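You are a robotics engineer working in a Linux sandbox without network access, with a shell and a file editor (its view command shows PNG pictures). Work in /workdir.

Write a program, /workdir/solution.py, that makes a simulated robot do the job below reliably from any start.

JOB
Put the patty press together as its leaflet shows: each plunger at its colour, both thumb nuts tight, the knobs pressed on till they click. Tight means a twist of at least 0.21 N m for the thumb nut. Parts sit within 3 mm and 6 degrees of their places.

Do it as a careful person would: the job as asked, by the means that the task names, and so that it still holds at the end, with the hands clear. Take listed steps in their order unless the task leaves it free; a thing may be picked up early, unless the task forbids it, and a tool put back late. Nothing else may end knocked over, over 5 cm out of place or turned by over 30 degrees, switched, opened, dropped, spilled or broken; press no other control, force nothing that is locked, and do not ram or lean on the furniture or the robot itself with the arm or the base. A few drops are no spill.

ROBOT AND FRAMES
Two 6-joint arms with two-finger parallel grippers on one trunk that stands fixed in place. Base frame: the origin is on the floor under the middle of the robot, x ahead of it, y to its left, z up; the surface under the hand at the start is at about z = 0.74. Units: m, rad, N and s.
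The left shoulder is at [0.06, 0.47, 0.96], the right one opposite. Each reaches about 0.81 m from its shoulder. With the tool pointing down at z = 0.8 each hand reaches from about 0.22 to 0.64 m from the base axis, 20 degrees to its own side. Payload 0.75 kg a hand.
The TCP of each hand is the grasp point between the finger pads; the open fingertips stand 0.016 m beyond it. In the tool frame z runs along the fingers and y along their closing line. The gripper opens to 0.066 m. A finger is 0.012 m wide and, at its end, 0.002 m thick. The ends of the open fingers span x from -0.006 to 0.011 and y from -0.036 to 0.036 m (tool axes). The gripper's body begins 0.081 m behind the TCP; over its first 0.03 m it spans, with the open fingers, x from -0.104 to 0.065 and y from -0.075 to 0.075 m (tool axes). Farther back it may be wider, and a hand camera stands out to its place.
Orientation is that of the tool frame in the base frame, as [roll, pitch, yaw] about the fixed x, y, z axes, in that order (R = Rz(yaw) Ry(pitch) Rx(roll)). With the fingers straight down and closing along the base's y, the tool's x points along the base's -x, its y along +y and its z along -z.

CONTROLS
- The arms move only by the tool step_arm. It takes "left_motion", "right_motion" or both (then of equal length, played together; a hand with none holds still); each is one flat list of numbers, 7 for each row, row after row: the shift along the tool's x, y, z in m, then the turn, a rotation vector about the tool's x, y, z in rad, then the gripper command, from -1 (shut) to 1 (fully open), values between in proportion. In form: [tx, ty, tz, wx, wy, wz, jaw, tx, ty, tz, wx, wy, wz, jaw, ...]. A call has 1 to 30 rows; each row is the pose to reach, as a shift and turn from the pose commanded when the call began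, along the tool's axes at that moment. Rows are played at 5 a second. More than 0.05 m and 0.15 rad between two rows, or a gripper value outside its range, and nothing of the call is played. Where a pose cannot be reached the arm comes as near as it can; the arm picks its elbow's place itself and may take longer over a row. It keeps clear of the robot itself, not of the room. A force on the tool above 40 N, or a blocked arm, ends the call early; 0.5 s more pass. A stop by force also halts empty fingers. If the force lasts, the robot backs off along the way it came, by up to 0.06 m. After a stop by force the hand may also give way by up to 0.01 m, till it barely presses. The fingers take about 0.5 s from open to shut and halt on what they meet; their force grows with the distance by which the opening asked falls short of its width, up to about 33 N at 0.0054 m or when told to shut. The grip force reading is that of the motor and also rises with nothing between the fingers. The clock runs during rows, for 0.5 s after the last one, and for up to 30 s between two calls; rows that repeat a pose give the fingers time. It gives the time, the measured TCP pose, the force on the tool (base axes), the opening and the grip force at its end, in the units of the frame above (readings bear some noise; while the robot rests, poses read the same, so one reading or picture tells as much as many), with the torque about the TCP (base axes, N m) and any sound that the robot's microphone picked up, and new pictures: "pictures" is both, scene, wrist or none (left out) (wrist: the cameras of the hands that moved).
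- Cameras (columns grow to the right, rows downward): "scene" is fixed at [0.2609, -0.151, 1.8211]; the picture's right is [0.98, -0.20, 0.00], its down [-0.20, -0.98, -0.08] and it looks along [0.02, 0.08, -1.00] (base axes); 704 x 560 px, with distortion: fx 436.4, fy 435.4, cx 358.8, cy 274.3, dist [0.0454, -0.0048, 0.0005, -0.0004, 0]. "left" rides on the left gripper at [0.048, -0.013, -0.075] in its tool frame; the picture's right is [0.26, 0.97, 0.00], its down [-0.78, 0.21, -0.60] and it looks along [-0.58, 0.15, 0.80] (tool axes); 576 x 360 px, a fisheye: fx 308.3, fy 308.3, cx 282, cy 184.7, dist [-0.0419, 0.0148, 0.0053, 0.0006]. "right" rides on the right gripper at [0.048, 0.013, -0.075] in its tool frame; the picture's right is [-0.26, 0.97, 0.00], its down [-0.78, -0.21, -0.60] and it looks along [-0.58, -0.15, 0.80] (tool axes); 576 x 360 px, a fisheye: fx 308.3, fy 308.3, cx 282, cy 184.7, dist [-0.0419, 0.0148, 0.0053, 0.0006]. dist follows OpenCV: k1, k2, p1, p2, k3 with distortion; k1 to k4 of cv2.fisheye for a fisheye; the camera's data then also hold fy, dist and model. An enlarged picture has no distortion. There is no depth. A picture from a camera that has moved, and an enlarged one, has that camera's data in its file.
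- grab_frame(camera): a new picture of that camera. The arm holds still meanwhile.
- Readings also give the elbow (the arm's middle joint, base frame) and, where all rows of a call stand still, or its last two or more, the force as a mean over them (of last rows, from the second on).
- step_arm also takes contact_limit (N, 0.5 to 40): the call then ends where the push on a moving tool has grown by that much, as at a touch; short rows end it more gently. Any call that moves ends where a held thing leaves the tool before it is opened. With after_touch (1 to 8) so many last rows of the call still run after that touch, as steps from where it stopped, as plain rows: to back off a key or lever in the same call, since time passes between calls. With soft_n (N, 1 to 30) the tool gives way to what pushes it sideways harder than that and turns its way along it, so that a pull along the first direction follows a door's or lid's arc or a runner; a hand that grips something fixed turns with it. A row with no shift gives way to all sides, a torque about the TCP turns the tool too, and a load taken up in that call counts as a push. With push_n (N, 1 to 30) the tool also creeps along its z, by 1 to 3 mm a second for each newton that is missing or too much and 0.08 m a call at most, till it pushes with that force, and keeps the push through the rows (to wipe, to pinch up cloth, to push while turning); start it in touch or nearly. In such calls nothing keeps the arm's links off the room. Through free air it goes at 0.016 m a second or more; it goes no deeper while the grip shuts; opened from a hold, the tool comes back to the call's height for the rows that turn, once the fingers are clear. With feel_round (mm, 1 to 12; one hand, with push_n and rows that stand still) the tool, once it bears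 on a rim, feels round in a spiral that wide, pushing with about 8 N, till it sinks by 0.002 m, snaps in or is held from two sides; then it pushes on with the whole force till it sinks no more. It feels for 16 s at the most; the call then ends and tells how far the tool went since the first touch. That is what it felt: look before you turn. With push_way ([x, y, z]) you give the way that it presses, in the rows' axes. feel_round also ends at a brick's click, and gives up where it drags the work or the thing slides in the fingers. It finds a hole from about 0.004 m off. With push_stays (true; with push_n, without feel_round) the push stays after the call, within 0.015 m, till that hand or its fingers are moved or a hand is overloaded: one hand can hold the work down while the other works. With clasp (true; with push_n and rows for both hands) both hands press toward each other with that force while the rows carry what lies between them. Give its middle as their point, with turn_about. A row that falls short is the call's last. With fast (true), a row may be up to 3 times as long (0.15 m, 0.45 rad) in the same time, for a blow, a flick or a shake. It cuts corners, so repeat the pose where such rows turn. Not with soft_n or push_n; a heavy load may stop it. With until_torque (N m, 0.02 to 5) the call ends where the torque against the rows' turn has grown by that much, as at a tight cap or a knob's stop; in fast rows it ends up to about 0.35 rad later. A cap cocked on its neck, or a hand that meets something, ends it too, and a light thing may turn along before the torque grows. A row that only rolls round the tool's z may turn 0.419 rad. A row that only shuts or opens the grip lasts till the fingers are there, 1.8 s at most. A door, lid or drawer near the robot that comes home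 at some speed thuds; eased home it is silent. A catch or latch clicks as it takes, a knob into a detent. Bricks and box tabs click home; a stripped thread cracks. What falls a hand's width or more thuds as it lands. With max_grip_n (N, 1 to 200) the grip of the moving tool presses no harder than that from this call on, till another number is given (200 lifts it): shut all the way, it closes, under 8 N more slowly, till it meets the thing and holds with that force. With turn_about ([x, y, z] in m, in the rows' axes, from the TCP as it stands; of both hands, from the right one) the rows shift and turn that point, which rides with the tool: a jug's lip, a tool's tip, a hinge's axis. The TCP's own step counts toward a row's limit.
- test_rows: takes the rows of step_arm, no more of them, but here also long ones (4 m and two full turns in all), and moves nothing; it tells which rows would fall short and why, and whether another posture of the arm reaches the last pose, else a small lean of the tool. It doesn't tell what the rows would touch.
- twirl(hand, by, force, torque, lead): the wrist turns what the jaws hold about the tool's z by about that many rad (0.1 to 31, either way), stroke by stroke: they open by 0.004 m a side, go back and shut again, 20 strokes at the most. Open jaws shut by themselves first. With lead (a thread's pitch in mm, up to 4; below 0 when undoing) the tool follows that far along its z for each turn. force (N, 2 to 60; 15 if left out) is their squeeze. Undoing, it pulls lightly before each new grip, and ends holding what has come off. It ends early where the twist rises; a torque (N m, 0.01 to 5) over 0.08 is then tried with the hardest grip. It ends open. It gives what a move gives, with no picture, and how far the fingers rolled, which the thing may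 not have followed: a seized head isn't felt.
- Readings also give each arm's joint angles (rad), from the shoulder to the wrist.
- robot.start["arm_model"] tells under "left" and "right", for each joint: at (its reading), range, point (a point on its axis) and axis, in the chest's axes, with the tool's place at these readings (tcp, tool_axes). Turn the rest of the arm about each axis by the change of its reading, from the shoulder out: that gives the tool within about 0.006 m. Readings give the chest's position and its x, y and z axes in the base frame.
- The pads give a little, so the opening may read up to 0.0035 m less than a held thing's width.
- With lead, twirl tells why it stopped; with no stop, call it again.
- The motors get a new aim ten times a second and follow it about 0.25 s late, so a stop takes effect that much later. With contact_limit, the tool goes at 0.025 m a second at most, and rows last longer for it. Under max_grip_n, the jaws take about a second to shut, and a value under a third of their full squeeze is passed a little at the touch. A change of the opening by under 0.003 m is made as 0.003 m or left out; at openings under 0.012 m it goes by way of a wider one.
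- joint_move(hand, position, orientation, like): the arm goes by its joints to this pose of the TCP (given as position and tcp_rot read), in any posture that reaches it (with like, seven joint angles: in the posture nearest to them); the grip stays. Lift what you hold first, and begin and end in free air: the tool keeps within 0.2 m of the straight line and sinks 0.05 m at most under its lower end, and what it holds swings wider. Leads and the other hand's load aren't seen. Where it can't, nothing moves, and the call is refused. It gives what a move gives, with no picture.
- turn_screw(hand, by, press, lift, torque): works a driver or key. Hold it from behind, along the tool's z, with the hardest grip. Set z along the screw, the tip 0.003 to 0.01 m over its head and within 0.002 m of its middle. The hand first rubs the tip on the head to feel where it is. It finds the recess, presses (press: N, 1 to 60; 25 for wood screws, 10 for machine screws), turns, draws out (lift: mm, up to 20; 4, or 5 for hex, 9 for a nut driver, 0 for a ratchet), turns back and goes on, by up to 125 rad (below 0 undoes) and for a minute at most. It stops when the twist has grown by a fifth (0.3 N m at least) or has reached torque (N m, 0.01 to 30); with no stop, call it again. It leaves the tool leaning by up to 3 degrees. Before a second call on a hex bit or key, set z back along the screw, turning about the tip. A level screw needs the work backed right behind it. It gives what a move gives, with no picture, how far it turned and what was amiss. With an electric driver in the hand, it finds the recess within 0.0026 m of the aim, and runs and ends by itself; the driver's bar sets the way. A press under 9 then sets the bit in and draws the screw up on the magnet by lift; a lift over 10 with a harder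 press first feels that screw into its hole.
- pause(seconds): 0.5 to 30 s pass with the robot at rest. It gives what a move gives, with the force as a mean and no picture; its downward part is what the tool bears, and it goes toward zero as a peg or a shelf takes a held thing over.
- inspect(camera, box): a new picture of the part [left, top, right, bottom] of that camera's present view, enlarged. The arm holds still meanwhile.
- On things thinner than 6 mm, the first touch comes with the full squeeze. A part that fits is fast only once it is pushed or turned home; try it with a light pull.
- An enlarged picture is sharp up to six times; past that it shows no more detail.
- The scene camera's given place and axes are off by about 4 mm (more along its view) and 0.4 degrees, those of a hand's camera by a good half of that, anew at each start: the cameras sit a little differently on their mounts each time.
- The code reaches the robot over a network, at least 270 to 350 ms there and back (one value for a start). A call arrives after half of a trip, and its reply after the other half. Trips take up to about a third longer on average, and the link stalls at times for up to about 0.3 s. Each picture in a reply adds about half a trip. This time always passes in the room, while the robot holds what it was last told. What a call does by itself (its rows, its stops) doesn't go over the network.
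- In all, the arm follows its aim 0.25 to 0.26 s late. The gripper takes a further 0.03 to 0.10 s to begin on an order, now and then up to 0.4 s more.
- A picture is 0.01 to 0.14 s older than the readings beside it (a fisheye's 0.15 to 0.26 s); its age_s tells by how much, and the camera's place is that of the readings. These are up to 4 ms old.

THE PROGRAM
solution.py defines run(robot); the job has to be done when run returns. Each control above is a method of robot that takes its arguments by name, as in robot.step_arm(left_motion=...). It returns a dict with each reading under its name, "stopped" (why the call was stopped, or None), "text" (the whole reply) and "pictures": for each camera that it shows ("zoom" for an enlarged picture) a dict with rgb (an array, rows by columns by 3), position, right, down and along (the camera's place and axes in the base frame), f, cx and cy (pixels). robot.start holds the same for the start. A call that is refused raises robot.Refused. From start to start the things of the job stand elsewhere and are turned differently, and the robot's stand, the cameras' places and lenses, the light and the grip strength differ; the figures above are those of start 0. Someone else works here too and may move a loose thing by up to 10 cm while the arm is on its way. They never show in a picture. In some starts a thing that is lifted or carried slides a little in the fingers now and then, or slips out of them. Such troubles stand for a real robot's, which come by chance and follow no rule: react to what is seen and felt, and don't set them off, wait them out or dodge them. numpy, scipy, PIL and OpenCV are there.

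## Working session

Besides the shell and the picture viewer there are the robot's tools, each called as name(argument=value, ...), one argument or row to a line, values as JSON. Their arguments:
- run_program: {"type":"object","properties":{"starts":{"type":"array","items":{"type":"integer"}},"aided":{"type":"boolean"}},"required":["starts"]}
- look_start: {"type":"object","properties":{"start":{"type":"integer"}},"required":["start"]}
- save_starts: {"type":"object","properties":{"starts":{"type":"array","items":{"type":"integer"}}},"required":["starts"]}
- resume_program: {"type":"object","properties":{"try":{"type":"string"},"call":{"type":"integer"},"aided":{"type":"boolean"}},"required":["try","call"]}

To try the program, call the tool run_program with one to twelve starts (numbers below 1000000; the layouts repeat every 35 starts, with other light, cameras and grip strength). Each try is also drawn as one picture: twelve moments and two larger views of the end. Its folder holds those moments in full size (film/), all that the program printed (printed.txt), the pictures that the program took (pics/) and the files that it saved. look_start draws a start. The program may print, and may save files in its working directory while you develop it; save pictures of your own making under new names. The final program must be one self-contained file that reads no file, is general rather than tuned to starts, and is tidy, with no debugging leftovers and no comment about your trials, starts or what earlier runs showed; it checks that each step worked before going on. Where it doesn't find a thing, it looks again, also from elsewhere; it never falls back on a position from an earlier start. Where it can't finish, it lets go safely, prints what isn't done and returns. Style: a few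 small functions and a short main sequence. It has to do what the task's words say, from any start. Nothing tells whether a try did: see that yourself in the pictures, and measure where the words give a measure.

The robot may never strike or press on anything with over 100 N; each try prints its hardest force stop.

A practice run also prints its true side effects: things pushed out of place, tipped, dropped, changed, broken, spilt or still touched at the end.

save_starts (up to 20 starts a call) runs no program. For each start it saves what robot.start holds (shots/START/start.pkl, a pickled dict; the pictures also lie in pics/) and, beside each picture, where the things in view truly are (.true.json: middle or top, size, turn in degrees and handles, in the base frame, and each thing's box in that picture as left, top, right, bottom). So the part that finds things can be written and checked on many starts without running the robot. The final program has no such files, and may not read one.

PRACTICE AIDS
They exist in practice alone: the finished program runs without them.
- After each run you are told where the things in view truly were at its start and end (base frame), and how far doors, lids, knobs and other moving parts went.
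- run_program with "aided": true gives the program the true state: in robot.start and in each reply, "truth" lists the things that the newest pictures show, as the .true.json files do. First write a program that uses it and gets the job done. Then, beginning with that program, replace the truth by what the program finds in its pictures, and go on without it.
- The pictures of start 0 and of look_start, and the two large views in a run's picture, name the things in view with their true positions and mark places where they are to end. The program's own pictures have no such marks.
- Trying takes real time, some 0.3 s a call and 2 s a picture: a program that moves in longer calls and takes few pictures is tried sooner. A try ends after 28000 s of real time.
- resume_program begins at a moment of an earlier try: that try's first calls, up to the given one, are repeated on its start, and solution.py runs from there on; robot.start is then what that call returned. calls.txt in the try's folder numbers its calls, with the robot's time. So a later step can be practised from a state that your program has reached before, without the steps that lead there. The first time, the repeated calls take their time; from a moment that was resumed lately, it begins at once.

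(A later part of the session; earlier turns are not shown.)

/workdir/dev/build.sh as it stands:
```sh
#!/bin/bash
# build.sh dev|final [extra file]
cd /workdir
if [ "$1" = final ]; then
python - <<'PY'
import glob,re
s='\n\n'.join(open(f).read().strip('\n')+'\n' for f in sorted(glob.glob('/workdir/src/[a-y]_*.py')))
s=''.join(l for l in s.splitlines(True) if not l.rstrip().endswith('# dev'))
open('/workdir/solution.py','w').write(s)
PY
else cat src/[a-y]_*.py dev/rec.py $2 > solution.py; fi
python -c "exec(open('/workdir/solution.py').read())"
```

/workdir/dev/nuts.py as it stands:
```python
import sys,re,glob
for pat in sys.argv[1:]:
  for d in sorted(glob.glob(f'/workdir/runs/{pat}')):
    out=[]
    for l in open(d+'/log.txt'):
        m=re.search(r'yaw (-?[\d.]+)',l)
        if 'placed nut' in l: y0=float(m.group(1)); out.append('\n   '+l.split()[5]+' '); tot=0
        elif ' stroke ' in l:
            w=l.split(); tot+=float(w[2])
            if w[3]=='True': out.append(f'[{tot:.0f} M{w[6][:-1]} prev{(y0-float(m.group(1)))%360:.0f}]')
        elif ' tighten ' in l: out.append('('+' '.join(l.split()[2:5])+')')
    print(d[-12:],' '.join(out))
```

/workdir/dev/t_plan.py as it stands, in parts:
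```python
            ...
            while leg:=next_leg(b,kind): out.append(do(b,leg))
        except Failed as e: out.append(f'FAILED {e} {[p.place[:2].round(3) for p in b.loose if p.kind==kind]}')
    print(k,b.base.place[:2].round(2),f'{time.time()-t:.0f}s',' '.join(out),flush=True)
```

run_program(
  starts=[35,36,37,38,39,40],
  aided=true,
)

```text
start 35: the program ran to its end; ended at 2245 s after 832 calls; force stops 0; side effects: none; picture: runs/026_start35/film.png
truly, at the start (base frame, m): ejector disc middle [0.317, 0.313, 0.747], turned 155.0 degrees; mould ring middle [0.311, 0.184, 0.761], turned -77.0 degrees; red plunger middle [0.441, -0.222, 0.792], turned -107.0 degrees; ejector disc middle [0.407, 0.289, 0.747], turned 10.0 degrees; mould ring middle [0.561, 0.201, 0.761], turned 62.0 degrees; yellow plunger middle [0.316, -0.254, 0.792], turned -123.0 degrees; ejector disc middle [0.681, 0.157, 0.747], turned 39.0 degrees; mould ring middle [0.412, 0.183, 0.761], turned 85.0 degrees; green plunger middle [0.655, -0.134, 0.792], turned -105.0 degrees; bridge bar middle [0.358, -0.029, 0.746], turned -94.0 degrees; spacer tube middle [0.625, 0.029, 0.767], turned -174.0 degrees; spacer tube middle [0.566, -0.005, 0.767], turned 176.0 degrees; red plunger knob middle [0.303, -0.328, 0.753], turned -73.0 degrees; yellow plunger knob middle [0.429, -0.333, 0.753], turned -121.0 degrees; green plunger knob middle [0.507, -0.304, 0.753], turned -120.0 degrees; thumb nut middle [0.291, 0.08, 0.747], turned -25.0 degrees
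truly, at the end (base frame, m): mould ring middle [0.467, -0.093, 0.775], turned -115.0 degrees; red plunger middle [0.471, 0.038, 0.821], turned -92.0 degrees; mould ring middle [0.471, 0.038, 0.775], turned 43.0 degrees; yellow plunger middle [0.47, -0.027, 0.821], turned -116.0 degrees; mould ring middle [0.469, -0.027, 0.775], turned 72.0 degrees; green plunger middle [0.467, -0.093, 0.821], turned -82.0 degrees; bridge bar middle [0.468, -0.028, 0.815], turned -91.0 degrees; spacer tube middle [0.471, 0.091, 0.781], turned 150.0 degrees; spacer tube middle [0.466, -0.146, 0.781], turned 173.0 degrees; red plunger knob middle [0.471, 0.038, 0.876], turned -122.0 degrees; yellow plunger knob middle [0.47, -0.027, 0.876], turned -84.0 degrees; green plunger knob middle [0.467, -0.093, 0.876], turned -99.0 degrees; thumb nut middle [0.471, 0.091, 0.828], turned -28.0 degrees; thumb nut middle [0.466, -0.145, 0.828], turned 80.0 degrees; ketchup sample middle [0.355, 0.485, 0.76], turned -90.0 degrees; white plug middle [0.451, -0.594, 0.747], turned -90.0 degrees
The patty press is put together.

start 36: the program ran to its end; ended at 2154 s after 779 calls; force stops 0; side effects: none; picture: runs/026_start36/film.png
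truly, at the start (base frame, m): ejector disc middle [0.511, 0.19, 0.747], turned 45.0 degrees; mould ring middle [0.293, -0.1, 0.761], turned -3.0 degrees; red plunger middle [0.471, -0.226, 0.792], turned 58.0 degrees; ejector disc middle [0.699, 0.318, 0.747], turned -29.0 degrees; mould ring middle [0.406, 0.196, 0.761], turned -97.0 degrees; yellow plunger middle [0.38, -0.197, 0.792], turned -93.0 degrees; ejector disc middle [0.51, 0.311, 0.747], turned 173.0 degrees; mould ring middle [0.605, 0.17, 0.761], turned 162.0 degrees; green plunger middle [0.609, -0.202, 0.792], turned 98.0 degrees; bridge bar middle [0.378, 0.006, 0.746], turned -92.0 degrees; spacer tube middle [0.574, -0.087, 0.767], turned 65.0 degrees; spacer tube middle [0.623, 0.036, 0.767], turned -101.0 degrees; red plunger knob middle [0.375, -0.301, 0.753], turned 5.0 degrees; yellow plunger knob middle [0.486, -0.32, 0.753], turned -101.0 degrees; green plunger knob middle [0.663, -0.338, 0.753], turned 175.0 degrees; thumb nut middle [0.308, 0.122, 0.747], turned -72.0 degrees
truly, at the end (base frame, m): mould ring middle [0.47, -0.09, 0.775], turned -19.0 degrees; red plunger middle [0.47, 0.04, 0.821], turned 80.0 degrees; mould ring middle [0.47, 0.041, 0.775], turned -116.0 degrees; yellow plunger middle [0.471, -0.024, 0.821], turned -85.0 degrees; mould ring middle [0.47, -0.024, 0.775], turned 139.0 degrees; green plunger middle [0.471, -0.09, 0.821], turned 116.0 degrees; bridge bar middle [0.47, -0.025, 0.815], turned -90.0 degrees; spacer tube middle [0.469, -0.143, 0.781], turned 89.0 degrees; spacer tube middle [0.47, 0.092, 0.781], turned -113.0 degrees; red plunger knob middle [0.47, 0.04, 0.876], turned -13.0 degrees; yellow plunger knob middle [0.471, -0.024, 0.876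], turned -72.0 degrees; green plunger knob middle [0.471, -0.09, 0.876], turned -154.0 degrees; thumb nut middle [0.47, 0.093, 0.828], turned -94.0 degrees; thumb nut middle [0.47, -0.143, 0.828], turned 6.0 degrees; ketchup sample middle [0.355, 0.485, 0.76], turned -90.0 degrees; barbecue sauce sample middle [0.443, 0.485, 0.76], turned -90.0 degrees
Looking again: the yellow knob is not where it was.
The patty press is put together.

start 37: the program ran to its end; ended at 2611 s after 953 calls; force stops 0; side effects: none; picture: runs/026_start37/film.png
truly, at the start (base frame, m): ejector disc middle [0.358, 0.265, 0.747], turned 160.0 degrees; mould ring middle [0.516, 0.114, 0.761], turned 179.0 degrees; red plunger middle [0.506, -0.273, 0.792], turned 80.0 degrees; ejector disc middle [0.5, 0.246, 0.747], turned -122.0 degrees; mould ring middle [0.373, 0.152, 0.761], turned 83.0 degrees; yellow plunger middle [0.417, -0.278, 0.792], turned -86.0 degrees; ejector disc middle [0.616, 0.15, 0.747], turned 164.0 degrees; mould ring middle [0.632, 0.02, 0.761], turned -157.0 degrees; green plunger middle [0.632, -0.233, 0.792], turned 4.0 degrees; bridge bar middle [0.431, -0.053, 0.746], turned -90.0 degrees; spacer tube middle [0.376, 0.027, 0.767], turned 85.0 degrees; spacer tube middle [0.627, -0.132, 0.767], turned -159.0 degrees; red plunger knob middle [0.348, -0.379, 0.753], turned 32.0 degrees; yellow plunger knob middle [0.431, -0.364, 0.753], turned 18.0 degrees; green plunger knob middle [0.571, -0.37, 0.753], turned 167.0 degrees; thumb nut middle [0.364, -0.053, 0.747], turned 51.0 degrees
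truly, at the end (base frame, m): mould ring middle [0.521, -0.009, 0.775], turned 162.0 degrees; red plunger middle [0.521, -0.009, 0.821], turned 74.0 degrees; mould ring middle [0.519, -0.075, 0.775], turned 49.0 degrees; yellow plunger middle [0.52, -0.074, 0.821], turned -64.0 degrees; mould ring middle [0.519, -0.142, 0.775], turned -153.0 degrees; green plunger middle [0.519, -0.141, 0.821], turned 18.0 degrees; bridge bar middle [0.519, -0.075, 0.815], turned -90.0 degrees; spacer tube middle [0.519, 0.042, 0.781], turned 94.0 degrees; spacer tube middle [0.519, -0.194, 0.781], turned -150.0 degrees; red plunger knob middle [0.521, -0.009, 0.876], turned -12.0 degrees; yellow plunger knob middle [0.52, -0.074, 0.876], turned 42.0 degrees; green plunger knob middle [0.519, -0.141, 0.876], turned -169.0 degrees; thumb nut middle [0.52, 0.042, 0.828], turned 67.0 degrees; thumb nut middle [0.518, -0.194, 0.828], turned -137.0 degrees; ketchup sample middle [0.405, 0.435, 0.76], turned -90.0 degrees; tasting board middle [0.497, 0.655, 0.753], turned -90.0 degrees
Looking again: the ring is not where it was.
The patty press is put together.

start 38: the program ran to its end; ended at 2281 s after 872 calls; force stops 0; side effects: none; picture: runs/026_start38/film.png
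truly, at the start (base frame, m): ejector disc middle [0.301, 0.147, 0.747], turned -124.0 degrees; mould ring middle [0.614, 0.144, 0.761], turned 99.0 degrees; red plunger middle [0.451, -0.08, 0.792], turned -132.0 degrees; ejector disc middle [0.359, 0.458, 0.747], turned 124.0 degrees; mould ring middle [0.373, 0.366, 0.761], turned -56.0 degrees; yellow plunger middle [0.364, -0.166, 0.792], turned 99.0 degrees; ejector disc middle [0.675, 0.319, 0.747], turned -165.0 degrees; mould ring middle [0.581, 0.237, 0.761], turned -63.0 degrees; green plunger middle [0.529, -0.075, 0.792], turned 164.0 degrees; bridge bar middle [0.371, 0.065, 0.746], turned -90.0 degrees; spacer tube middle [0.665, -0.104, 0.767], turned -166.0 degrees; spacer tube middle [0.58, 0.311, 0.767], turned -89.0 degrees; red plunger knob middle [0.291, -0.207, 0.753], turned -43.0 degrees; yellow plunger knob middle [0.43, -0.16, 0.753], turned -115.0 degrees; green plunger knob middle [0.619, -0.173, 0.753], turned 42.0 degrees; thumb nut middle [0.303, 0.239, 0.747], turned -1.0 degrees
truly, at the end (base frame, m): mould ring middle [0.471, 0.059, 0.775], turned 86.0 degrees; red plunger middle [0.472, 0.19, 0.821], turned -101.0 degrees; mould ring middle [0.471, 0.191, 0.775], turned -72.0 degrees; yellow plunger middle [0.47, 0.126, 0.821], turned 141.0 degrees; mould ring middle [0.471, 0.126, 0.775], turned -80.0 degrees; green plunger middle [0.47, 0.058, 0.821], turned 176.0 degrees; bridge bar middle [0.471, 0.125, 0.815], turned -90.0 degrees; spacer tube middle [0.47, 0.007, 0.781], turned -148.0 degrees; spacer tube middle [0.471, 0.243, 0.781], turned -98.0 degrees; red plunger knob middle [0.472, 0.19, 0.876], turned -7.0 degrees; yellow plunger knob middle [0.47, 0.126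, 0.876], turned -67.0 degrees; green plunger knob middle [0.47, 0.058, 0.876], turned 65.0 degrees; thumb nut middle [0.47, 0.243, 0.828], turned -4.0 degrees; thumb nut middle [0.47, 0.007, 0.828], turned -116.0 degrees; ketchup sample middle [0.355, 0.635, 0.76], turned -90.0 degrees; burger sauce sample middle [0.355, 0.553, 0.76], turned -90.0 degrees
The patty press is put together.

start 39: the program ran to its end; ended at 3056 s after 1121 calls; force stops 0; side effects: none; picture: runs/026_start39/film.png
truly, at the start (base frame, m): ejector disc middle [0.378, 0.149, 0.747], turned 172.0 degrees; mould ring middle [0.493, 0.219, 0.761], turned 88.0 degrees; red plunger middle [0.444, -0.238, 0.792], turned 104.0 degrees; ejector disc middle [0.445, 0.32, 0.747], turned 30.0 degrees; mould ring middle [0.621, 0.228, 0.761], turned 74.0 degrees; yellow plunger middle [0.371, -0.181, 0.792], turned 82.0 degrees; ejector disc middle [0.634, 0.324, 0.747], turned 125.0 degrees; mould ring middle [0.702, 0.117, 0.761], turned 19.0 degrees; green plunger middle [0.643, -0.217, 0.792], turned -7.0 degrees; bridge bar middle [0.474, -0.006, 0.746], turned -85.0 degrees; spacer tube middle [0.396, -0.058, 0.767], turned -155.0 degrees; spacer tube middle [0.605, 0.155, 0.767], turned 49.0 degrees; red plunger knob middle [0.534, -0.364, 0.753], turned -171.0 degrees; yellow plunger knob middle [0.569, -0.263, 0.753], turned 12.0 degrees; green plunger knob middle [0.671, -0.364, 0.753], turned 74.0 degrees; thumb nut middle [0.397, 0.018, 0.747], turned -101.0 degrees
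truly, at the end (base frame, m): mould ring middle [0.571, -0.091, 0.775], turned 45.0 degrees; red plunger middle [0.57, 0.039, 0.821], turned 144.0 degrees; mould ring middle [0.57, 0.04, 0.775], turned 54.0 degrees; yellow plunger middle [0.572, -0.025, 0.821], turned 111.0 degrees; mould ring middle [0.571, -0.025, 0.775], turned -89.0 degrees; green plunger middle [0.572, -0.091, 0.821], turned 8.0 degrees; bridge bar middle [0.571, -0.026, 0.815], turned -90.0 degrees; spacer tube middle [0.57, -0.144, 0.781], turned -171.0 degrees; spacer tube middle [0.569, 0.092, 0.781], turned 43.0 degrees; red plunger knob middle [0.57, 0.039, 0.876], turned -118.0 degrees; yellow plunger knob middle [0.572, -0.025, 0.876], turned 11.0 degrees; green plunger knob middle [0.572, -0.091, 0.876], turned 100.0 degrees; thumb nut middle [0.57, 0.092, 0.828], turned -89.0 degrees; thumb nut middle [0.571, -0.144, 0.828], turned 90.0 degrees; ketchup sample middle [0.455, 0.485, 0.76], turned -90.0 degrees; burger sauce sample middle [0.455, 0.403, 0.76], turned -90.0 degrees
Looking again: the bar is not where it was.
Looking again: stopped in row 5 (left hand): the held thing left the tool; the commanded pose is now the measured one.
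The patty press is put together.

start 40: the program ran to its end; ended at 2288 s after 842 calls; force stops 0; side effects: none; picture: runs/026_start40/film.png
truly, at the start (base frame, m): ejector disc middle [0.384, 0.275, 0.747], turned -118.0 degrees; mould ring middle [0.504, 0.118, 0.761], turned -145.0 degrees; red plunger middle [0.41, -0.263, 0.792], turned 78.0 degrees; ejector disc middle [0.485, 0.227, 0.747], turned 85.0 degrees; mould ring middle [0.618, -0.034, 0.761], turned -12.0 degrees; yellow plunger middle [0.314, -0.286, 0.792], turned -178.0 degrees; ejector disc middle [0.408, 0.161, 0.747], turned -126.0 degrees; mould ring middle [0.318, 0.124, 0.761], turned 50.0 degrees; green plunger middle [0.547, -0.276, 0.792], turned -113.0 degrees; bridge bar middle [0.365, -0.075, 0.746], turned -90.0 degrees; spacer tube middle [0.321, 0.223, 0.767], turned -165.0 degrees; spacer tube middle [0.652, 0.108, 0.767], turned 41.0 degrees; red plunger knob middle [0.343, -0.381, 0.753], turned -38.0 degrees; yellow plunger knob middle [0.418, -0.334, 0.753], turned 126.0 degrees; green plunger knob middle [0.628, -0.275, 0.753], turned 140.0 degrees; thumb nut middle [0.294, -0.033, 0.747], turned -91.0 degrees
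truly, at the end (base frame, m): mould ring middle [0.471, -0.008, 0.775], turned -156.0 degrees; red plunger middle [0.471, -0.008, 0.821], turned 107.0 degrees; mould ring middle [0.47, -0.074, 0.775], turned -31.0 degrees; yellow plunger middle [0.469, -0.075, 0.821], turned -171.0 degrees; mould ring middle [0.47, -0.14, 0.775], turned 40.0 degrees; green plunger middle [0.471, -0.139, 0.821], turned -95.0 degrees; bridge bar middle [0.47, -0.075, 0.815], turned -90.0 degrees; spacer tube middle [0.469, 0.043, 0.781], turned -165.0 degrees; spacer tube middle [0.47, -0.193, 0.781], turned -44.0 degrees; red plunger knob middle [0.471, -0.008, 0.876], turned -88.0 degrees; yellow plunger knob middle [0.469, -0.075, 0.876], turned 149.0 degrees; green plunger knob middle [0.471, -0.139, 0.876], turned 159.0 degrees; thumb nut middle [0.47, 0.043, 0.828], turned -84.0 degrees; thumb nut middle [0.47, -0.193, 0.828], turned -175.0 degrees; ketchup sample middle [0.355, 0.435, 0.76], turned -90.0 degrees; tasting board middle [0.447, 0.655, 0.753], turned -90.0 degrees
Looking again: the nut is not where it was.
Looking again: stopped in row 6 (right hand): the held thing left the tool; the commanded pose is now the measured one.
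The patty press is put together.
```

```bash
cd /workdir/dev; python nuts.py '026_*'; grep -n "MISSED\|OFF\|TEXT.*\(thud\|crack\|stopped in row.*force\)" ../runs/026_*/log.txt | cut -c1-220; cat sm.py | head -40
```

```text
/026_start35 
   7.72]  (left 12.06 110.00) [2190 M-0.41 prev12] (left 12.11 110.00) [2202 M-0.08 prev13] 
   7.76]  (right 15.94 120.00) [2184 M-0.41 prev9] (right 15.94 120.00) [2186 M-0.25 prev9]
/026_start36 
   9.44]  (left 16.00 100.00) [2212 M-0.36 prev30] (left 15.79 100.00) [2231 M-0.35 prev34] 
   7.46]  (right 19.95 120.00) [2168 M-0.47 prev10] (right 15.83 120.00) [2176 M-0.47 prev11]
/026_start37 
   6.83]  (left 36.08 100.00) [2163 M-0.42 prev10] (left 36.24 100.00) [2169 M-0.45 prev11] 
   7.85]  (right 16.00 110.00) [2250 M-0.48 prev72] (right 15.93 110.00) [2362 M-0.29 prev74] (right 15.92 110.00) [2363 M-0.27 prev74]
/026_start38 
   7.93]  (right 36.05 90.00) [2175 M-0.41 prev18] (right 36.09 90.00) [2195 M-0.23 prev22] 
   6.58]  (left 16.05 120.00) [2180 M-0.36 prev11] (left 16.13 120.00) [2204 M-0.25 prev12]
/026_start39 
   5.70]  (left 39.93 90.00) [2168 M-0.36 prev10] (left 40.11 90.00) [2177 M-0.35 prev11] 
   6.03]  (right 28.14 90.00) [2182 M-0.37 prev24] (right 32.26 90.00) [2273 M-0.19 prev30] (right 28.43 90.00) [2274 M-0.17 prev30]
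/026_start40 
   7.30]  (left 27.91 100.00) [2153 M-0.36 prev12] (left 27.81 100.00) [2180 M-0.09 prev12] 
   7.26]  (right 20.06 130.00) [2185 M-0.12 prev14] (right 20.05 130.00) [2199 M-0.44 prev14]
../runs/026_start35/log.txt:25:23 OFF 6.05 False
../runs/026_start35/log.txt:36:29 OFF 7.59 False
../runs/026_start35/log.txt:340:297 OFF 6.07 False
../runs/026_start35/log.txt:343:300 OFF 11.26 False
../runs/026_start35/log.txt:511:505 OFF 7.76 True
../runs/026_start35/log.txt:527:522 OFF 6.26 True
../runs/026_start35/log.txt:622:697 OFF 7.54 True
../runs/026_start35/log.txt:638:711 OFF 9.92 True
../runs/026_start35/log.txt:654:732 OFF 11.77 False
../runs/026_start36/log.txt:489:483 OFF 7.64 True
../runs/026_start36/log.txt:505:497 OFF 7.44 True
../runs/026_start36/log.txt:600:632 OFF 11.51 True
../runs/026_start36/log.txt:616:648 OFF 10.76 True
../runs/026_start36/log.txt:714:729 MISSED the yellow knob is not where it was
../runs/026_start37/log.txt:201:193 MISSED the ring is not where it was
../runs/026_start37/log.txt:207:208 OFF 8.41 False
../runs/026_start37/log.txt:633:649 OFF 7.07 True
../runs/026_start37/log.txt:749:806 OFF 11.12 True
../runs/026_start37/log.txt:768:826 OFF 7.70 True
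../runs/026_start37/log.txt:784:840 OFF 7.57 True
../runs/026_start37/log.txt:800:861 OFF 7.53 False
../runs/026_start38/log.txt:428:391 OFF 7.50 False
../runs/026_start38/log.txt:529:551 OFF 10.84 True
../runs/026_start38/log.txt:532:554 OFF 6.72 False
../runs/026_start38/log.txt:546:566 OFF 6.37 True
../runs/026_start38/log.txt:724:775 OFF 7.36 False
../runs/026_start39/log.txt:64:59 OFF 8.44 False
../runs/026_start39/log.txt:212:199 OFF 7.80 False
../runs/026_start39/log.txt:493:451 MISSED the bar is not where it was
../runs/026_start39/log.txt:517:476 MISSED stopped in row 5 (left hand): the held thing left the tool; the commanded pose is now the measured one
../runs/026_start39/log.txt:518:477 OFF 6.65 True
../runs/026_start39/log.txt:549:512 OFF 6.09 False
../runs/026_start39/log.txt:706:717 OFF 6.90 True
../runs/026_start39/log.txt:739:748 OFF 6.82 False
../runs/026_start39/log.txt:837:940 OFF 9.31 True
../runs/026_start39/log.txt:855:957 OFF 9.44 True
../runs/026_start39/log.txt:857:959 OFF 9.43 True
../runs/026_start39/log.txt:873:975 OFF 6.53 True
../runs/026_start39/log.txt:949:1050 OFF 11.20 False
../runs/026_start40/log.txt:138:124 OFF 8.80 False
../runs/026_start40/log.txt:542:538 OFF 8.68 True
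../runs/026_start40/log.txt:564:555 MISSED the nut is not where it was
../runs/026_start40/log.txt:581:576 MISSED stopped in row 6 (right hand): the held thing left the tool; the commanded pose is now the measured one
../runs/026_start40/log.txt:688:727 OFF 13.25 True
import sys,re,glob,os
for pat in sys.argv[1:]:
  for d in sorted(glob.glob(f'/workdir/runs/{pat}')):
    out=[];pecks=0;q=1;strokes=[];heard=set()
    for l in open(d+'/log.txt'):
        w=l.split(); n,k=w[0],w[1] if len(w)>1 else ''
        if k=='plan': cur=re.match(r'\d+ plan ([a-z ]+) [\d.]+',l).group(1).split()[-1][:2]+'*'*('relay' in l); pecks=0; q=1; n0=n; last=1e9
        elif k=='lower':
            a=float(w[2]); pecks+=a>=last or last==1e9; last=a
        elif k=='refit': q=min(q,float(re.search(r' ([\d.]+) \[',l).group(1)))
        elif k=='placed': out.append(cur+(f'({pecks}@{n0})' if pecks>1 else '')+(f'[q{q}@{n0}]' if q<.5 else ''))
        elif k=='MISSED': out.append(f'\n   !{n} '+' '.join(w[2:])+'\n   ')
        elif k=='stroke':
            strokes.append(float(w[2]))
            if w[3]=='True': out.append(f'T{sum(strokes):.0f}:{w[6][:-1]}'); strokes=[]
        elif k=='press': pf=w[2]; out=out[:-1] if out[-1].startswith('P') else out; out.append('P'+pf)
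        elif k=='TEXT' and 'heard' in l: heard|=set(re.findall(r'heard: (\w+)',l))
        elif k=='search': out.append('S'+w[2])
    print(os.path.basename(d),' '.join(out),heard,re.findall(r'stops so far.{0,34}',open(d+'/log.txt').read())[-1:])
```

View /workdir/runs/026_start39/film.png

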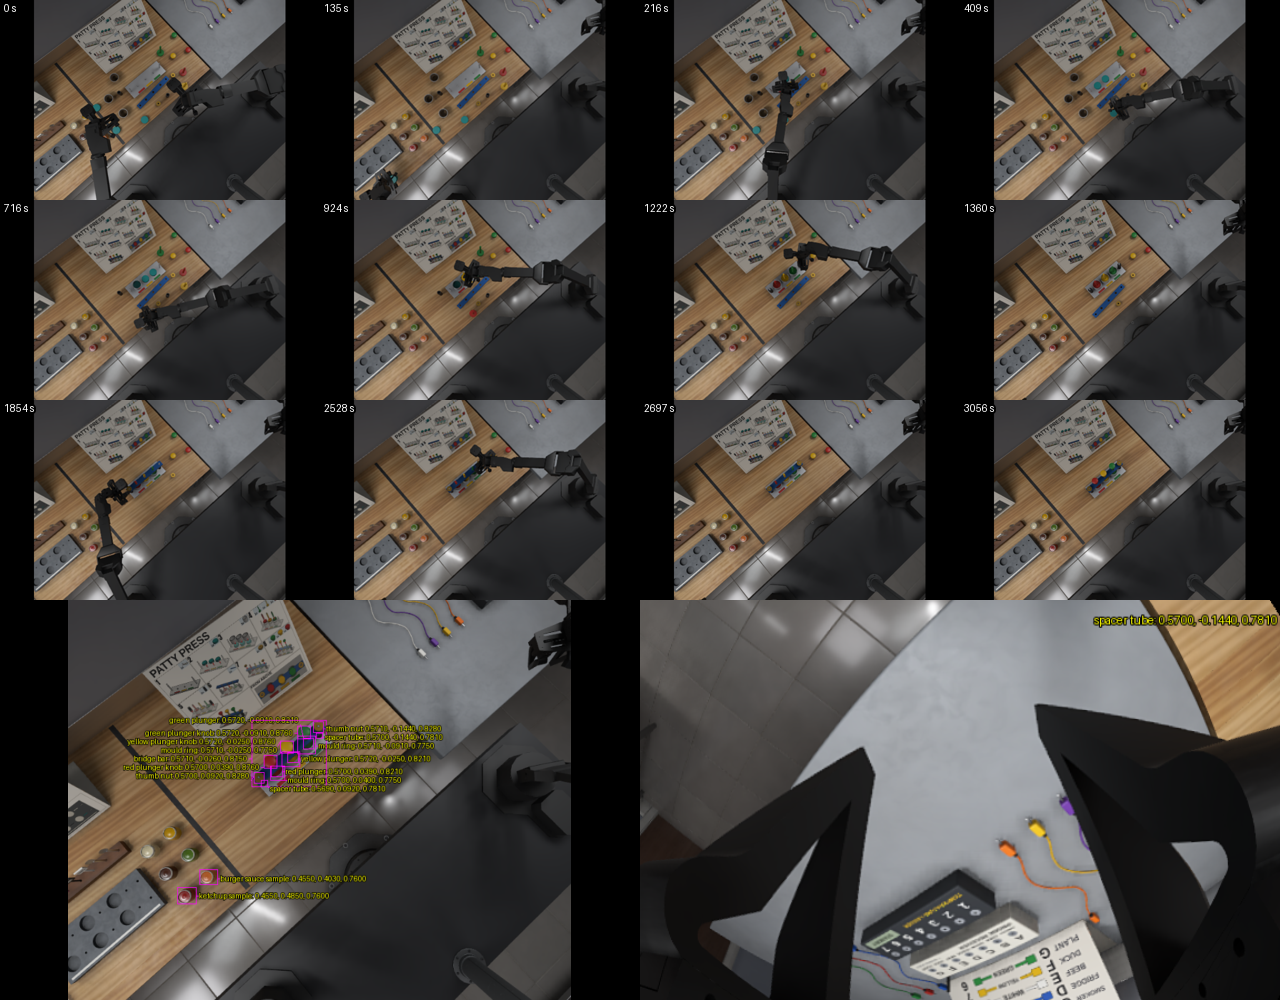

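```bash
cd /workdir/dev; cat nuts.py; python sm.py '026_*'; grep -n "stroke\|tighten" ../runs/026_start37/log.txt | tail -12 | cut -c1-200; grep -n "stroke\|tighten" ../runs/026_start39/log.txt | tail -9 | cut -c1-200;  grep -n "stroke\|tighten" ../runs/026_start36/log.txt | sed -n 20,28p | cut -c1-200
```

```text
import sys,re,glob
for pat in sys.argv[1:]:
  for d in sorted(glob.glob(f'/workdir/runs/{pat}')):
    out=[]
    for l in open(d+'/log.txt'):
        m=re.search(r'yaw (-?[\d.]+)',l)
        if 'placed nut' in l: y0=float(m.group(1)); out.append('\n   '+l.split()[5]+' '); tot=0
        elif ' stroke ' in l:
            w=l.split(); tot+=float(w[2])
            if w[3]=='True': out.append(f'[{tot:.0f} M{w[6][:-1]} prev{(y0-float(m.group(1)))%360:.0f}]')
        elif ' tighten ' in l: out.append('('+' '.join(l.split()[2:5])+')')
    print(d[-12:],' '.join(out))
026_start35 di(2@19) di di ri*[q0.32@91] ri ri ri[q0.0@150] pl pl pl sp sp ba nu T2190:-0.41 T13:-0.08 nu T2184:-0.41 T2:-0.25 kn P24 kn P24 kn[q0.0@798] P16 {'snap'} []
026_start36 di di(2@37) di ri[q0.0@88] ri ri pl pl pl[q0.43@198] sp sp ba nu T2212:-0.36 T18:-0.35 nu T2168:-0.47 T9:-0.47 kn P20 kn P24 
   !729 the yellow knob is not where it was
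    kn P24 {'snap'} []
026_start37 di* di* di(12@76) di di 
   !193 the ring is not where it was
    ri[q0.0@206] ri* ri[q0.0@255] ri pl(3@312) pl pl sp sp ba nu T2163:-0.42 T5:-0.45 nu T2250:-0.48 T112:-0.29 T1:-0.27 kn P20 kn P24 kn[q0.0@918] P24 {'snap'} []
026_start38 di(2@19) di di(2@54) ri ri[q0.0@104] ri pl* pl pl pl sp sp ba nu T2175:-0.41 T20:-0.23 nu T2180:-0.36 T23:-0.25 kn* kn* kn P20 kn[q0.0@801] P24 kn(2@834)[q0.0@834] P24 {'snap'} []
026_start39 di* di di* di(3@94) di(2@126) ri* ri[q0.0@188] ri* ri[q0.0@236] ri[q0.0@256] pl* pl pl pl sp sp 
   !451 the bar is not where it was
    
   !476 stopped in row 5 (left hand): the held thing left the tool; the commanded pose is now the measured one
    ba(2@501) nu T2168:-0.36 T9:-0.35 nu T2182:-0.37 T91:-0.19 T1:-0.17 kn* kn P20 kn P24 kn P20 {'snap'} []
026_start40 di* di di di ri ri ri pl pl pl sp* sp sp ba nu T2153:-0.36 T27:-0.09 
   !555 the nut is not where it was
    
   !576 stopped in row 6 (right hand): the held thing left the tool; the commanded pose is now the measured one
    nu T2185:-0.12 T14:-0.44 kn[q0.0@737] P24 kn P28 kn P24 {'snap'} []
728:770 stroke 110.00 False [0.19 -0.03 0.05] 28.80 [-0.22 0.52 1.64] true [0.519, -0.193, 0.83] tilt 0 yaw 89.0
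731:775 stroke 110.00 False [0.07 0.01 0.00] 28.40 [-0.51 0.02 1.02] true [0.519, -0.193, 0.83] tilt 0 yaw -17.0
734:780 stroke 110.00 False [0.06 -0.08 -0.08] 28.60 [-0.99 -0.08 -0.70] true [0.519, -0.193, 0.83] tilt 0 yaw -128.0
737:785 stroke 110.00 False [0.15 0.26 0.04] 29.00 [-0.39 0.32 -2.02] true [0.519, -0.194, 0.829] tilt 0 yaw 122.0
740:790 stroke 110.00 False [0.16 0.27 0.04] 28.40 [0.11 0.71 -0.82] true [0.519, -0.194, 0.829] tilt 0 yaw 13.0
743:795 stroke 110.00 False [0.20 -0.11 0.03] 28.60 [-0.41 0.32 0.85] true [0.519, -0.194, 0.829] tilt 0 yaw -98.0
747:801 stroke 50.05 True [-0.06 -0.09 -0.48] 28.40 [-0.53 -1.61 -0.50] true [0.519, -0.194, 0.828] tilt 0 yaw -135.0
750:807 tighten right 15.93 110.00 6.17
762:816 stroke 110.00 False [-0.12 0.22 -0.02] 28.40 [0.23 0.44 -0.53] true [0.519, -0.194, 0.828] tilt 0 yaw -137.0
766:821 stroke 1.68 True [0.12 -0.17 -0.29] 28.80 [0.92 -0.39 1.25] true [0.519, -0.194, 0.828] tilt 0 yaw -137.0
769:827 tighten right 15.92 110.00 6.17
782:835 stroke 1.40 True [0.07 -0.13 -0.27] 28.80 [0.43 0.05 1.35] true [0.518, -0.194, 0.828] tilt 0 yaw -137.0
825:911 stroke 90.00 False [0.11 -0.15 -0.10] 28.20 [1.13 -0.37 -0.52] true [0.569, -0.144, 0.829] tilt 0 yaw -64.0
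828:920 stroke 90.00 False [0.18 0.23 -0.02] 28.30 [0.42 -0.69 -0.63] true [0.569, -0.144, 0.829] tilt 0 yaw -154.0
831:926 stroke 90.00 False [0.37 0.02 0.00] 28.30 [-0.70 -0.89 -2.55] true [0.569, -0.144, 0.828] tilt 0 yaw 116.0
835:935 stroke 22.01 True [0.11 -0.11 -0.37] 28.30 [-0.62 0.37 -0.35] true [0.57, -0.144, 0.828] tilt 0 yaw 96.0
838:941 tighten right 32.26 90.00 9.30
850:949 stroke 90.00 False [0.20 0.04 0.40] 28.30 [1.82 0.45 1.50] true [0.57, -0.144, 0.828] tilt 0 yaw 90.0
854:954 stroke 0.78 True [0.07 0.02 -0.19] 28.50 [-0.58 0.28 0.61] true [0.571, -0.144, 0.828] tilt 0 yaw 90.0
858:960 tighten right 28.43 90.00 8.98
871:970 stroke 0.75 True [0.07 0.02 -0.17] 28.50 [0.62 -1.57 0.34] true [0.571, -0.144, 0.828] tilt 0 yaw 90.0
474:456 stroke 100.00 False [-0.13 -0.18 0.16] 28.80 [-0.09 -0.25 0.08] true [0.47, 0.093, 0.829] tilt 0 yaw -155.0
477:462 stroke 100.00 False [-0.10 0.19 0.01] 28.80 [-0.19 -0.05 0.09] true [0.47, 0.093, 0.829] tilt 0 yaw 106.0
480:467 stroke 100.00 False [-0.15 -0.05 0.05] 28.30 [-0.69 -1.05 0.02] true [0.47, 0.093, 0.829] tilt 0 yaw 5.0
483:472 stroke 100.00 False [-0.03 0.03 0.22] 28.30 [0.31 0.46 0.18] true [0.47, 0.093, 0.828] tilt 0 yaw -86.0
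487:478 stroke 12.28 True [-0.03 0.24 -0.36] 28.30 [0.43 -0.17 -0.08] true [0.47, 0.093, 0.828] tilt 0 yaw -90.0
490:484 tighten left 15.79 100.00 6.70
503:492 stroke 18.45 True [-0.04 -0.03 -0.35] 28.30 [0.15 -0.17 -0.66] true [0.47, 0.093, 0.828] tilt 0 yaw -94.0
531:520 tighten right 19.95 120.00 6.04
543:528 stroke 120.00 False [0.13 0.02 -0.06] 28.30 [2.01 1.13 -0.71] true [0.47, -0.143, 0.836] tilt 0 yaw -104.0
```

```bash
cd /workdir/dev; awk '$1>=76 && $1<=150' ../runs/026_start37/log.txt | grep -v "mount\|route" | cut -c1-170 | head -90
```

```text
76 survey kept 17
76 survey 17 [0.51 -0.07 0.74] []
76 plan disc 5.45 [[left 24.00 24.00 [0.83 -2.14] [0.66 -2.40]]] 
78 locate left 0.73 418 [1.09 -0.25 -2.78 0.04 0.86 -0.23] [0.18 0.17 0.32 0.17 0.16 0.09]
78 refit disc 1.00 [0.02 -0.02 0.00 0.00 0.00 0.00] 86
79 locate left 0.82 334 [0.70 -0.22 -0.35 0.05 0.15 0.04] [0.13 0.13 0.26 0.15 0.15 0.08]
79 refit disc 1.00 [0.01 -0.02 0.00 0.00 0.00 0.00] 96
80 align 0 [[0.38 -0.61 2.23 -4.21 -4.10 3.43]] [-0.00]
81 descent [[-0.32 0.67 1.28]]
83 align 1 [[0.79 -0.12 -0.80 -1.83 0.34 2.51]] [-0.06]
84 closed [45.60]
86 grip disc 0.88 [104] [-0.57 -2.36 2.11 -0.36 -0.04 0.04]
86 locate left 0.76 681 [0.11 -0.92 0.85 0.18 0.33 -0.01] [0.20 0.16 0.19 0.11 0.12 0.05]
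87 grip disc 0.88 [104] [-0.00 0.14 -0.02 0.14 0.02 0.03]
87 locate left 0.73 586 [1.01 -0.89 0.47 -0.15 -0.32 0.09] [0.17 0.13 0.16 0.10 0.11 0.05]
92 align 4 [[0.62 -0.05 2.62 -1.69 -3.14 0.72]] [0.38]
93 lower 5.00 [[1.03 -0.77 7.32]]
94 lower -1.50 [[1.21 -0.82 4.26]]
95 wiggle 4.26 [[0.58 0.08 3.89]]
96 lower -1.50 [[1.41 -1.16 3.85]]
97 grip disc 0.89 [103] [-0.21 -0.35 -0.13 -0.02 -0.02 0.02]
97 locate left 0.75 596 [-0.11 0.61 -0.56 0.09 -0.09 0.00] [0.16 0.12 0.16 0.09 0.10 0.04]
98 grip disc 0.89 [103] [0.12 0.36 -0.04 0.09 -0.01 0.04]
98 locate left 0.75 568 [-0.65 -0.21 0.82 -0.03 -0.00 -0.05] [0.15 0.12 0.16 0.08 0.09 0.05]
103 align 4 [[-0.33 1.11 -1.47 6.41 -0.17 2.16]] [0.78]
104 lower -1.50 [[0.84 -0.39 4.00]]
105 wiggle 4.00 [[-0.29 0.58 4.04]]
106 lower -1.50 [[0.45 -0.53 3.97]]
107 grip disc 0.90 [103] [-0.10 -0.21 -0.00 0.13 0.03 0.04]
107 locate left 0.77 595 [0.39 -0.13 0.02 -0.03 -0.03 0.01] [0.14 0.12 0.16 0.08 0.09 0.04]
108 grip disc 0.90 [103] [-0.13 0.38 -0.11 0.01 -0.01 0.03]
108 locate left 0.75 572 [0.64 -0.70 0.84 -0.15 -0.09 0.05] [0.15 0.12 0.16 0.08 0.10 0.05]
111 align 2 [[-0.10 0.58 -0.45 1.70 4.28 1.79]] [1.03]
112 lower -1.50 [[1.91 -1.65 6.83]]
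113 wiggle 6.83 [[1.10 -1.55 4.99]]
114 lower 1.99 [[1.58 -1.28 6.08]]
115 grip disc 0.89 [103] [0.17 -0.34 0.09 -0.04 -0.03 0.02]
115 locate left 0.79 594 [-1.07 2.07 -1.47 0.39 0.10 -0.14] [0.15 0.12 0.16 0.08 0.09 0.04]
116 grip disc 0.89 [103] [0.15 -0.15 0.11 -0.04 -0.05 0.03]
116 locate left 0.76 598 [0.33 -0.70 0.47 -0.05 -0.02 0.04] [0.15 0.12 0.16 0.08 0.09 0.04]
121 align 4 [[-0.24 0.43 1.23 2.32 2.44 -2.71]] [-0.17]
122 lower 3.08 [[1.00 0.64 5.87]]
123 lower -1.50 [[1.38 -0.22 4.47]]
124 wiggle 4.47 [[0.03 0.74 3.98]]
125 lower -1.50 [[1.50 -0.52 4.50]]
126 grip disc 0.88 [103] [-0.39 0.92 -0.07 3.13 0.81 0.06]
126 locate left 0.75 567 [0.13 -1.50 1.17 -0.25 -0.02 -0.11] [0.15 0.12 0.17 0.08 0.10 0.05]
127 grip disc 0.89 [103] [-0.07 0.33 -0.04 2.52 0.61 0.07]
127 locate left 0.77 574 [-0.40 1.31 -1.23 0.20 0.21 0.12] [0.17 0.12 0.16 0.10 0.11 0.05]
130 align 2 [[-0.36 0.36 0.11 0.38 4.10 0.82]] [1.17]
131 lower 1.50 [[0.60 -0.31 5.89]]
132 wiggle 5.89 [[1.17 0.92 5.14]]
133 lower 2.14 [[1.54 -0.17 5.95]]
134 lower -1.50 [[2.27 -0.43 6.24]]
135 grip disc 0.90 [103] [-0.06 0.53 -0.07 1.67 0.36 0.06]
135 locate left 0.75 590 [1.53 0.38 -0.09 0.16 -0.09 0.17] [0.19 0.12 0.18 0.10 0.11 0.05]
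136 grip disc 0.91 [102] [-0.36 -0.13 0.18 0.97 0.22 0.04]
136 locate left 0.71 566 [-0.08 -0.34 0.76 -0.06 0.01 0.00] [0.18 0.12 0.17 0.09 0.11 0.05]
137 align 0 [[-0.24 0.33 -0.58 -3.60 2.71 4.44]] [0.78]
138 lower 3.24 [[1.21 -1.71 6.83]]
139 lower -1.50 [[1.36 -1.58 6.44]]
140 wiggle 6.44 [[-0.43 0.23 0.26]]
141 lower -1.50 [[-0.20 -0.89 0.32]]
143 locate left 0.79 834 [0.88 -0.90 0.24 -0.30 -0.24 0.33] [0.12 0.12 0.14 0.09 0.09 0.04]
143 refit disc 0.99 [-0.08 -0.30 -0.08 -0.02 0.01 -0.00] 89
143 placed disc [1.36 0.32 0.33] 0.99 true [0.52, -0.009, 0.761] tilt 0 yaw 156.0
143 plan disc 0.75 [[right 16.00 16.00 [0.90 -0.92] [0.92 -0.91]]] 
147 locate right 0.84 474 [0.74 -0.54 0.89 0.20 0.22 -0.03] [0.15 0.15 0.21 0.11 0.10 0.10]
147 refit disc 0.93 [0.07 -0.27 0.00 0.00 0.00 0.00] 84
148 locate right 0.82 427 [0.20 -0.75 -1.55 0.24 -0.08 0.06] [0.10 0.10 0.12 0.07 0.09 0.09]
148 refit disc 0.91 [0.01 -0.04 0.00 0.00 0.00 0.00] 97
149 align 0 [[-0.69 0.31 1.17 0.60 0.56 -0.16]] [-0.72]
150 descent [[0.44 1.61 1.31]]
```

```bash
cd /workdir/dev; export OMP_NUM_THREADS=1; sed -i 's/except Failed as e: out.append(.FAILED.)/except (Failed,Missed) as e: out.append("FAILED")/' t_right.py; sed -i 's/except Failed as e/except (Failed,Missed) as e/' t_plan.py
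(python t_right.py $(seq 62 6 170) > /tmp/r1.txt 2>&1 &); python t_right.py $(seq 63 6 171) > /tmp/r2.txt 2>&1; sleep 100; cut -c1-230 /tmp/r1.txt /tmp/r2.txt
```

```text
Still running in the background as job /tmp/bash_jobs.1000/c53db8967ab4 (pid 12591).
```

```bash
cut -c1-200 /tmp/r1.txt /tmp/r2.txt
```

```text
62 map8 plunger 102 at [ 0.31 -0.26] axis [0.2 1. ] base [ 0.52 -0.08] 22s pl*:55,48h32(8)>0 ~pl:24,24h50(1) pl:12,12h50(0)>0
68 map9 plunger 102 at [ 0.43 -0.28] axis [0.5 0.8] base [ 0.48 -0.03] 39s pl*:18,18h32(3)>102 pl*:46,56h32(8)>0 pl:24,24h50(2)>0
74 map3 plunger 102 at [ 0.56 -0.14] axis [0.6 0.8] base [0.47 0.13] 40s pl*:11,6h50(5)>102 pl*:42,60h32(7)>0 pl*:4,4h50(0)>0 ~pl*:0,0h50(0) ~pl:32,32h50(2) ~pl:8,8h50(0) pl:0,0h50(0)>0
80 map18 plunger 102 at [0.6  0.09] axis [-0.3 -0.9] base [0.48 0.13] 42s pl*:20,6h50(5)>102 pl*:46,56h32(7)>0 ~pl:32,32h50(2) ~pl:8,8h50(0) pl:0,0h50(0)>0
86 map19 plunger 102 at [ 0.51 -0.22] axis [-0.9 -0.4] base [ 0.47 -0.02] 18s pl*:43,64h32(9)>0 ~pl:24,24h50(1) pl:28,28h50(2)>0
92 map8 plunger 102 at [ 0.37 -0.26] axis [0.6 0.8] base [ 0.52 -0.08] 19s pl*:46,60h32(9)>0 ~pl:24,24h50(1) pl:12,12h50(0)>0
98 map6 plunger 102 at [ 0.38 -0.22] axis [ 0.9 -0.4] base [ 0.47 -0.02] 51s pl*:10,2h50(3)>102 pl*:46,56h32(8)>0 ~pl:28,28h50(2) pl:12,12h50(0)>0
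104 map14 plunger 102 at [ 0.55 -0.19] axis [ 0.7 -0.7] base [0.52 0.03] 33s pl*:46,60h32(9)>0 ~pl:44,44h50(7) pl*:28,28h50(1)>0 ~pl*:0,0h50(0) ~pl:32,32h50(2) pl:8,8h50(0)>0
110 map11 plunger 102 at [ 0.37 -0.22] axis [-0.1  1. ] base [0.52 0.02] 27s pl*:58,44h32(7)>0 ~pl*:12,12h50(0) pl:24,24h50(1)>0
116 map4 plunger 102 at [ 0.42 -0.22] axis [-0.4  0.9] base [ 0.57 -0.02] 42s pl*:10,2h50(3)>102 pl*:46,56h32(7)>0 pl:32,32h50(3)>0
122 map17 plunger 102 at [ 0.54 -0.29] axis [-0.7 -0.7] base [ 0.47 -0.02] 13s pl*:43,60h32(8)>0 ~pl:24,24h50(1) pl:28,28h50(2)>0
128 map14 plunger 102 at [ 0.45 -0.1 ] axis [-0.2  1. ] base [0.52 0.03] 40s pl*:39,64h32(8)>0 ~pl:44,44h50(7) ~pl*:0,0h50(0) ~pl:32,32h50(2) pl:8,8h50(0)>0
134 map15 plunger 102 at [ 0.35 -0.1 ] axis [ 0.3 -0.9] base [0.46 0.09] 40s pl*:46,56h32(7)>0 ~pl:44,44h50(8) pl:32,32h50(4)>0
140 map12 plunger 102 at [ 0.45 -0.08] axis [ 0.2 -1. ] base [0.46 0.12] 17s pl*:42,60h72(10)>0 pl:40,40h50(6)>0
146 map17 plunger 102 at [ 0.46 -0.22] axis [0.5 0.8] base [ 0.47 -0.02] 30s pl*:24,22h32(4)>102 pl*:43,60h32(7)>0 ~pl:24,24h50(1) pl:28,28h50(2)>0
152 map13 plunger 102 at [0.32 0.02] axis [ 0.8 -0.6] base [0.48 0.06] 45s pl*:38,64h32(8)>0 pl*:0,0h50(0)>0 ~pl:28,28h50(1) ~pl:20,20h50(1) pl:0,0h50(0)>0
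158 map8 plunger 102 at [ 0.36 -0.22] axis [ 1.  -0.1] base [ 0.52 -0.08] 21s pl*:38,64h32(14)>0 ~pl:24,24h50(1) pl:12,12h50(0)>0
164 map11 plunger 102 at [ 0.5  -0.15] axis [ 0.9 -0.4] base [0.52 0.02] 33s pl*:22,10h50(5)>102 pl*:46,56h32(7)>0 ~pl:28,28h50(3) pl:28,28h50(1)>0
170 map15 plunger 102 at [ 0.33 -0.13] axis [ 0.6 -0.7] base [0.46 0.09] 39s pl*:46,56h32(7)>0 ~pl:44,44h50(8) pl:32,32h50(4)>0
63 map9 spacer 90 at [ 0.42 -0.22] axis [0.5 0.9] base [ 0.48 -0.03] 59s sp*:38,52h41(5)>0 ~sp:24,24h41(2) sp:0,0h41(1)>0
69 map1 spacer 90 at [ 0.57 -0.07] axis [ 0.9 -0.4] base [ 0.47 -0.03] 6s ~sp:40,40h41(5) FAILED
75 map13 spacer 90 at [ 0.62 -0.07] axis [ 0. -1.] base [0.48 0.06] 15s ~sp:4,4h41(1) FAILED
81 map1 spacer 90 at [0.57 0.07] axis [-1. -0.] base [ 0.47 -0.03] 6s ~sp:20,20h41(2) FAILED
87 map12 spacer 90 at [0.52 0.37] axis [0.4 0.9] base [0.46 0.12] 123s sp*:38,52h28(5)>0 ~sp*:8,8h41(0) ~sp:20,20h41(2) sp:0,0h41(1)>0
93 map19 spacer 90 at [0.47 0.17] axis [0.9 0.3] base [ 0.47 -0.02] 58s sp*:42,48h41(5)>0 ~sp:16,16h41(1) sp:4,4h41(1)>0
99 map19 spacer 90 at [0.42 0.17] axis [-0.9 -0.4] base [ 0.47 -0.02] 53s sp*:46,44h27(5)>0 ~sp:16,16h41(1) sp:4,4h41(1)>0
105 map5 spacer 90 at [0.65 0.06] axis [0.3 1. ] base [ 0.47 -0.09] 9s ~sp:16,16h41(1) FAILED
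111 map9 spacer 90 at [0.57 0.03] axis [0.8 0.6] base [ 0.48 -0.03] 7s ~sp:0,0h41(1) FAILED
117 map2 spacer 90 at [0.31 0.11] axis [-0.3  0.9] base [ 0.51 -0.07] 106s sp*:46,44h41(4)>0 ~sp*:24,24h41(1) ~sp:16,16h41(2) sp:0,0h41(1)>0
123 map0 spacer 90 at [ 0.61 -0.06] axis [-0.7 -0.7] base [ 0.47 -0.03] 48s sp*:30,60h28(5)>0 ~sp:40,40h41(6) sp:0,0h41(1)>0
129 map11 spacer 90 at [ 0.61 -0.09] axis [ 0.3 -1. ] base [0.52 0.02] 5s ~sp:8,8h41(1) FAILED
135 map9 spacer 90 at [ 0.52 -0.35] axis [0.4 0.9] base [ 0.48 -0.03] 55s sp*:34,56h41(9)>0 ~sp:24,24h41(2) sp:0,0h41(1)>0
141 map7 spacer 90 at [0.43 0.05] axis [-0.1 -1. ] base [0.52 0.08] 19s ~sp:28,28h41(2) FAILED
147 map1 spacer 90 at [ 0.56 -0.09] axis [ 1.  -0.3] base [ 0.47 -0.03] 96s sp*:10,2h14(3)>90 sp*:38,52h41(5)>0 ~sp:40,40h41(5) sp:0,0h41(1)>0
153 map13 spacer 90 at [0.58 0.23] axis [ 1.  -0.3] base [0.48 0.06] 53s sp*:26,64h27(10)>0 ~sp:28,28h41(2) sp:0,0h41(1)>0
159 map17 spacer 90 at [ 0.44 -0.26] axis [-0.7  0.7] base [ 0.47 -0.02] 53s sp*:50,40h28(5)>0 ~sp:20,20h41(2) sp:0,0h41(1)>0
165 map11 spacer 90 at [ 0.6  -0.12] axis [0.7 0.7] base [0.52 0.02] 210s ~sp:8,8h41(1) sp*:14,14h14(16)>90 sp*:26,64h41(5)>0 sp:12,12h41(1)>0
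171 map15 spacer 90 at [ 0.3  -0.05] axis [0.1 1. ] base [0.46 0.09] 93s sp*:34,56h28(5)>0 sp*:4,4h41(0)>0 sp:12,12h41(1)>0
```

```bash
cd /workdir/dev; sed -i "s/^SEED, KINDS = .*/SEED, KINDS = 2, ['disc', 'ring', 'plunger', 'spacer', 'nut', 'knob']/" e13.py; ./build.sh dev dev/e13.py; tail -2 ../solution.py
```

```text
Bench.survey = survey
SEED, KINDS = 2, ['disc', 'ring', 'plunger', 'spacer', 'nut', 'knob']
```

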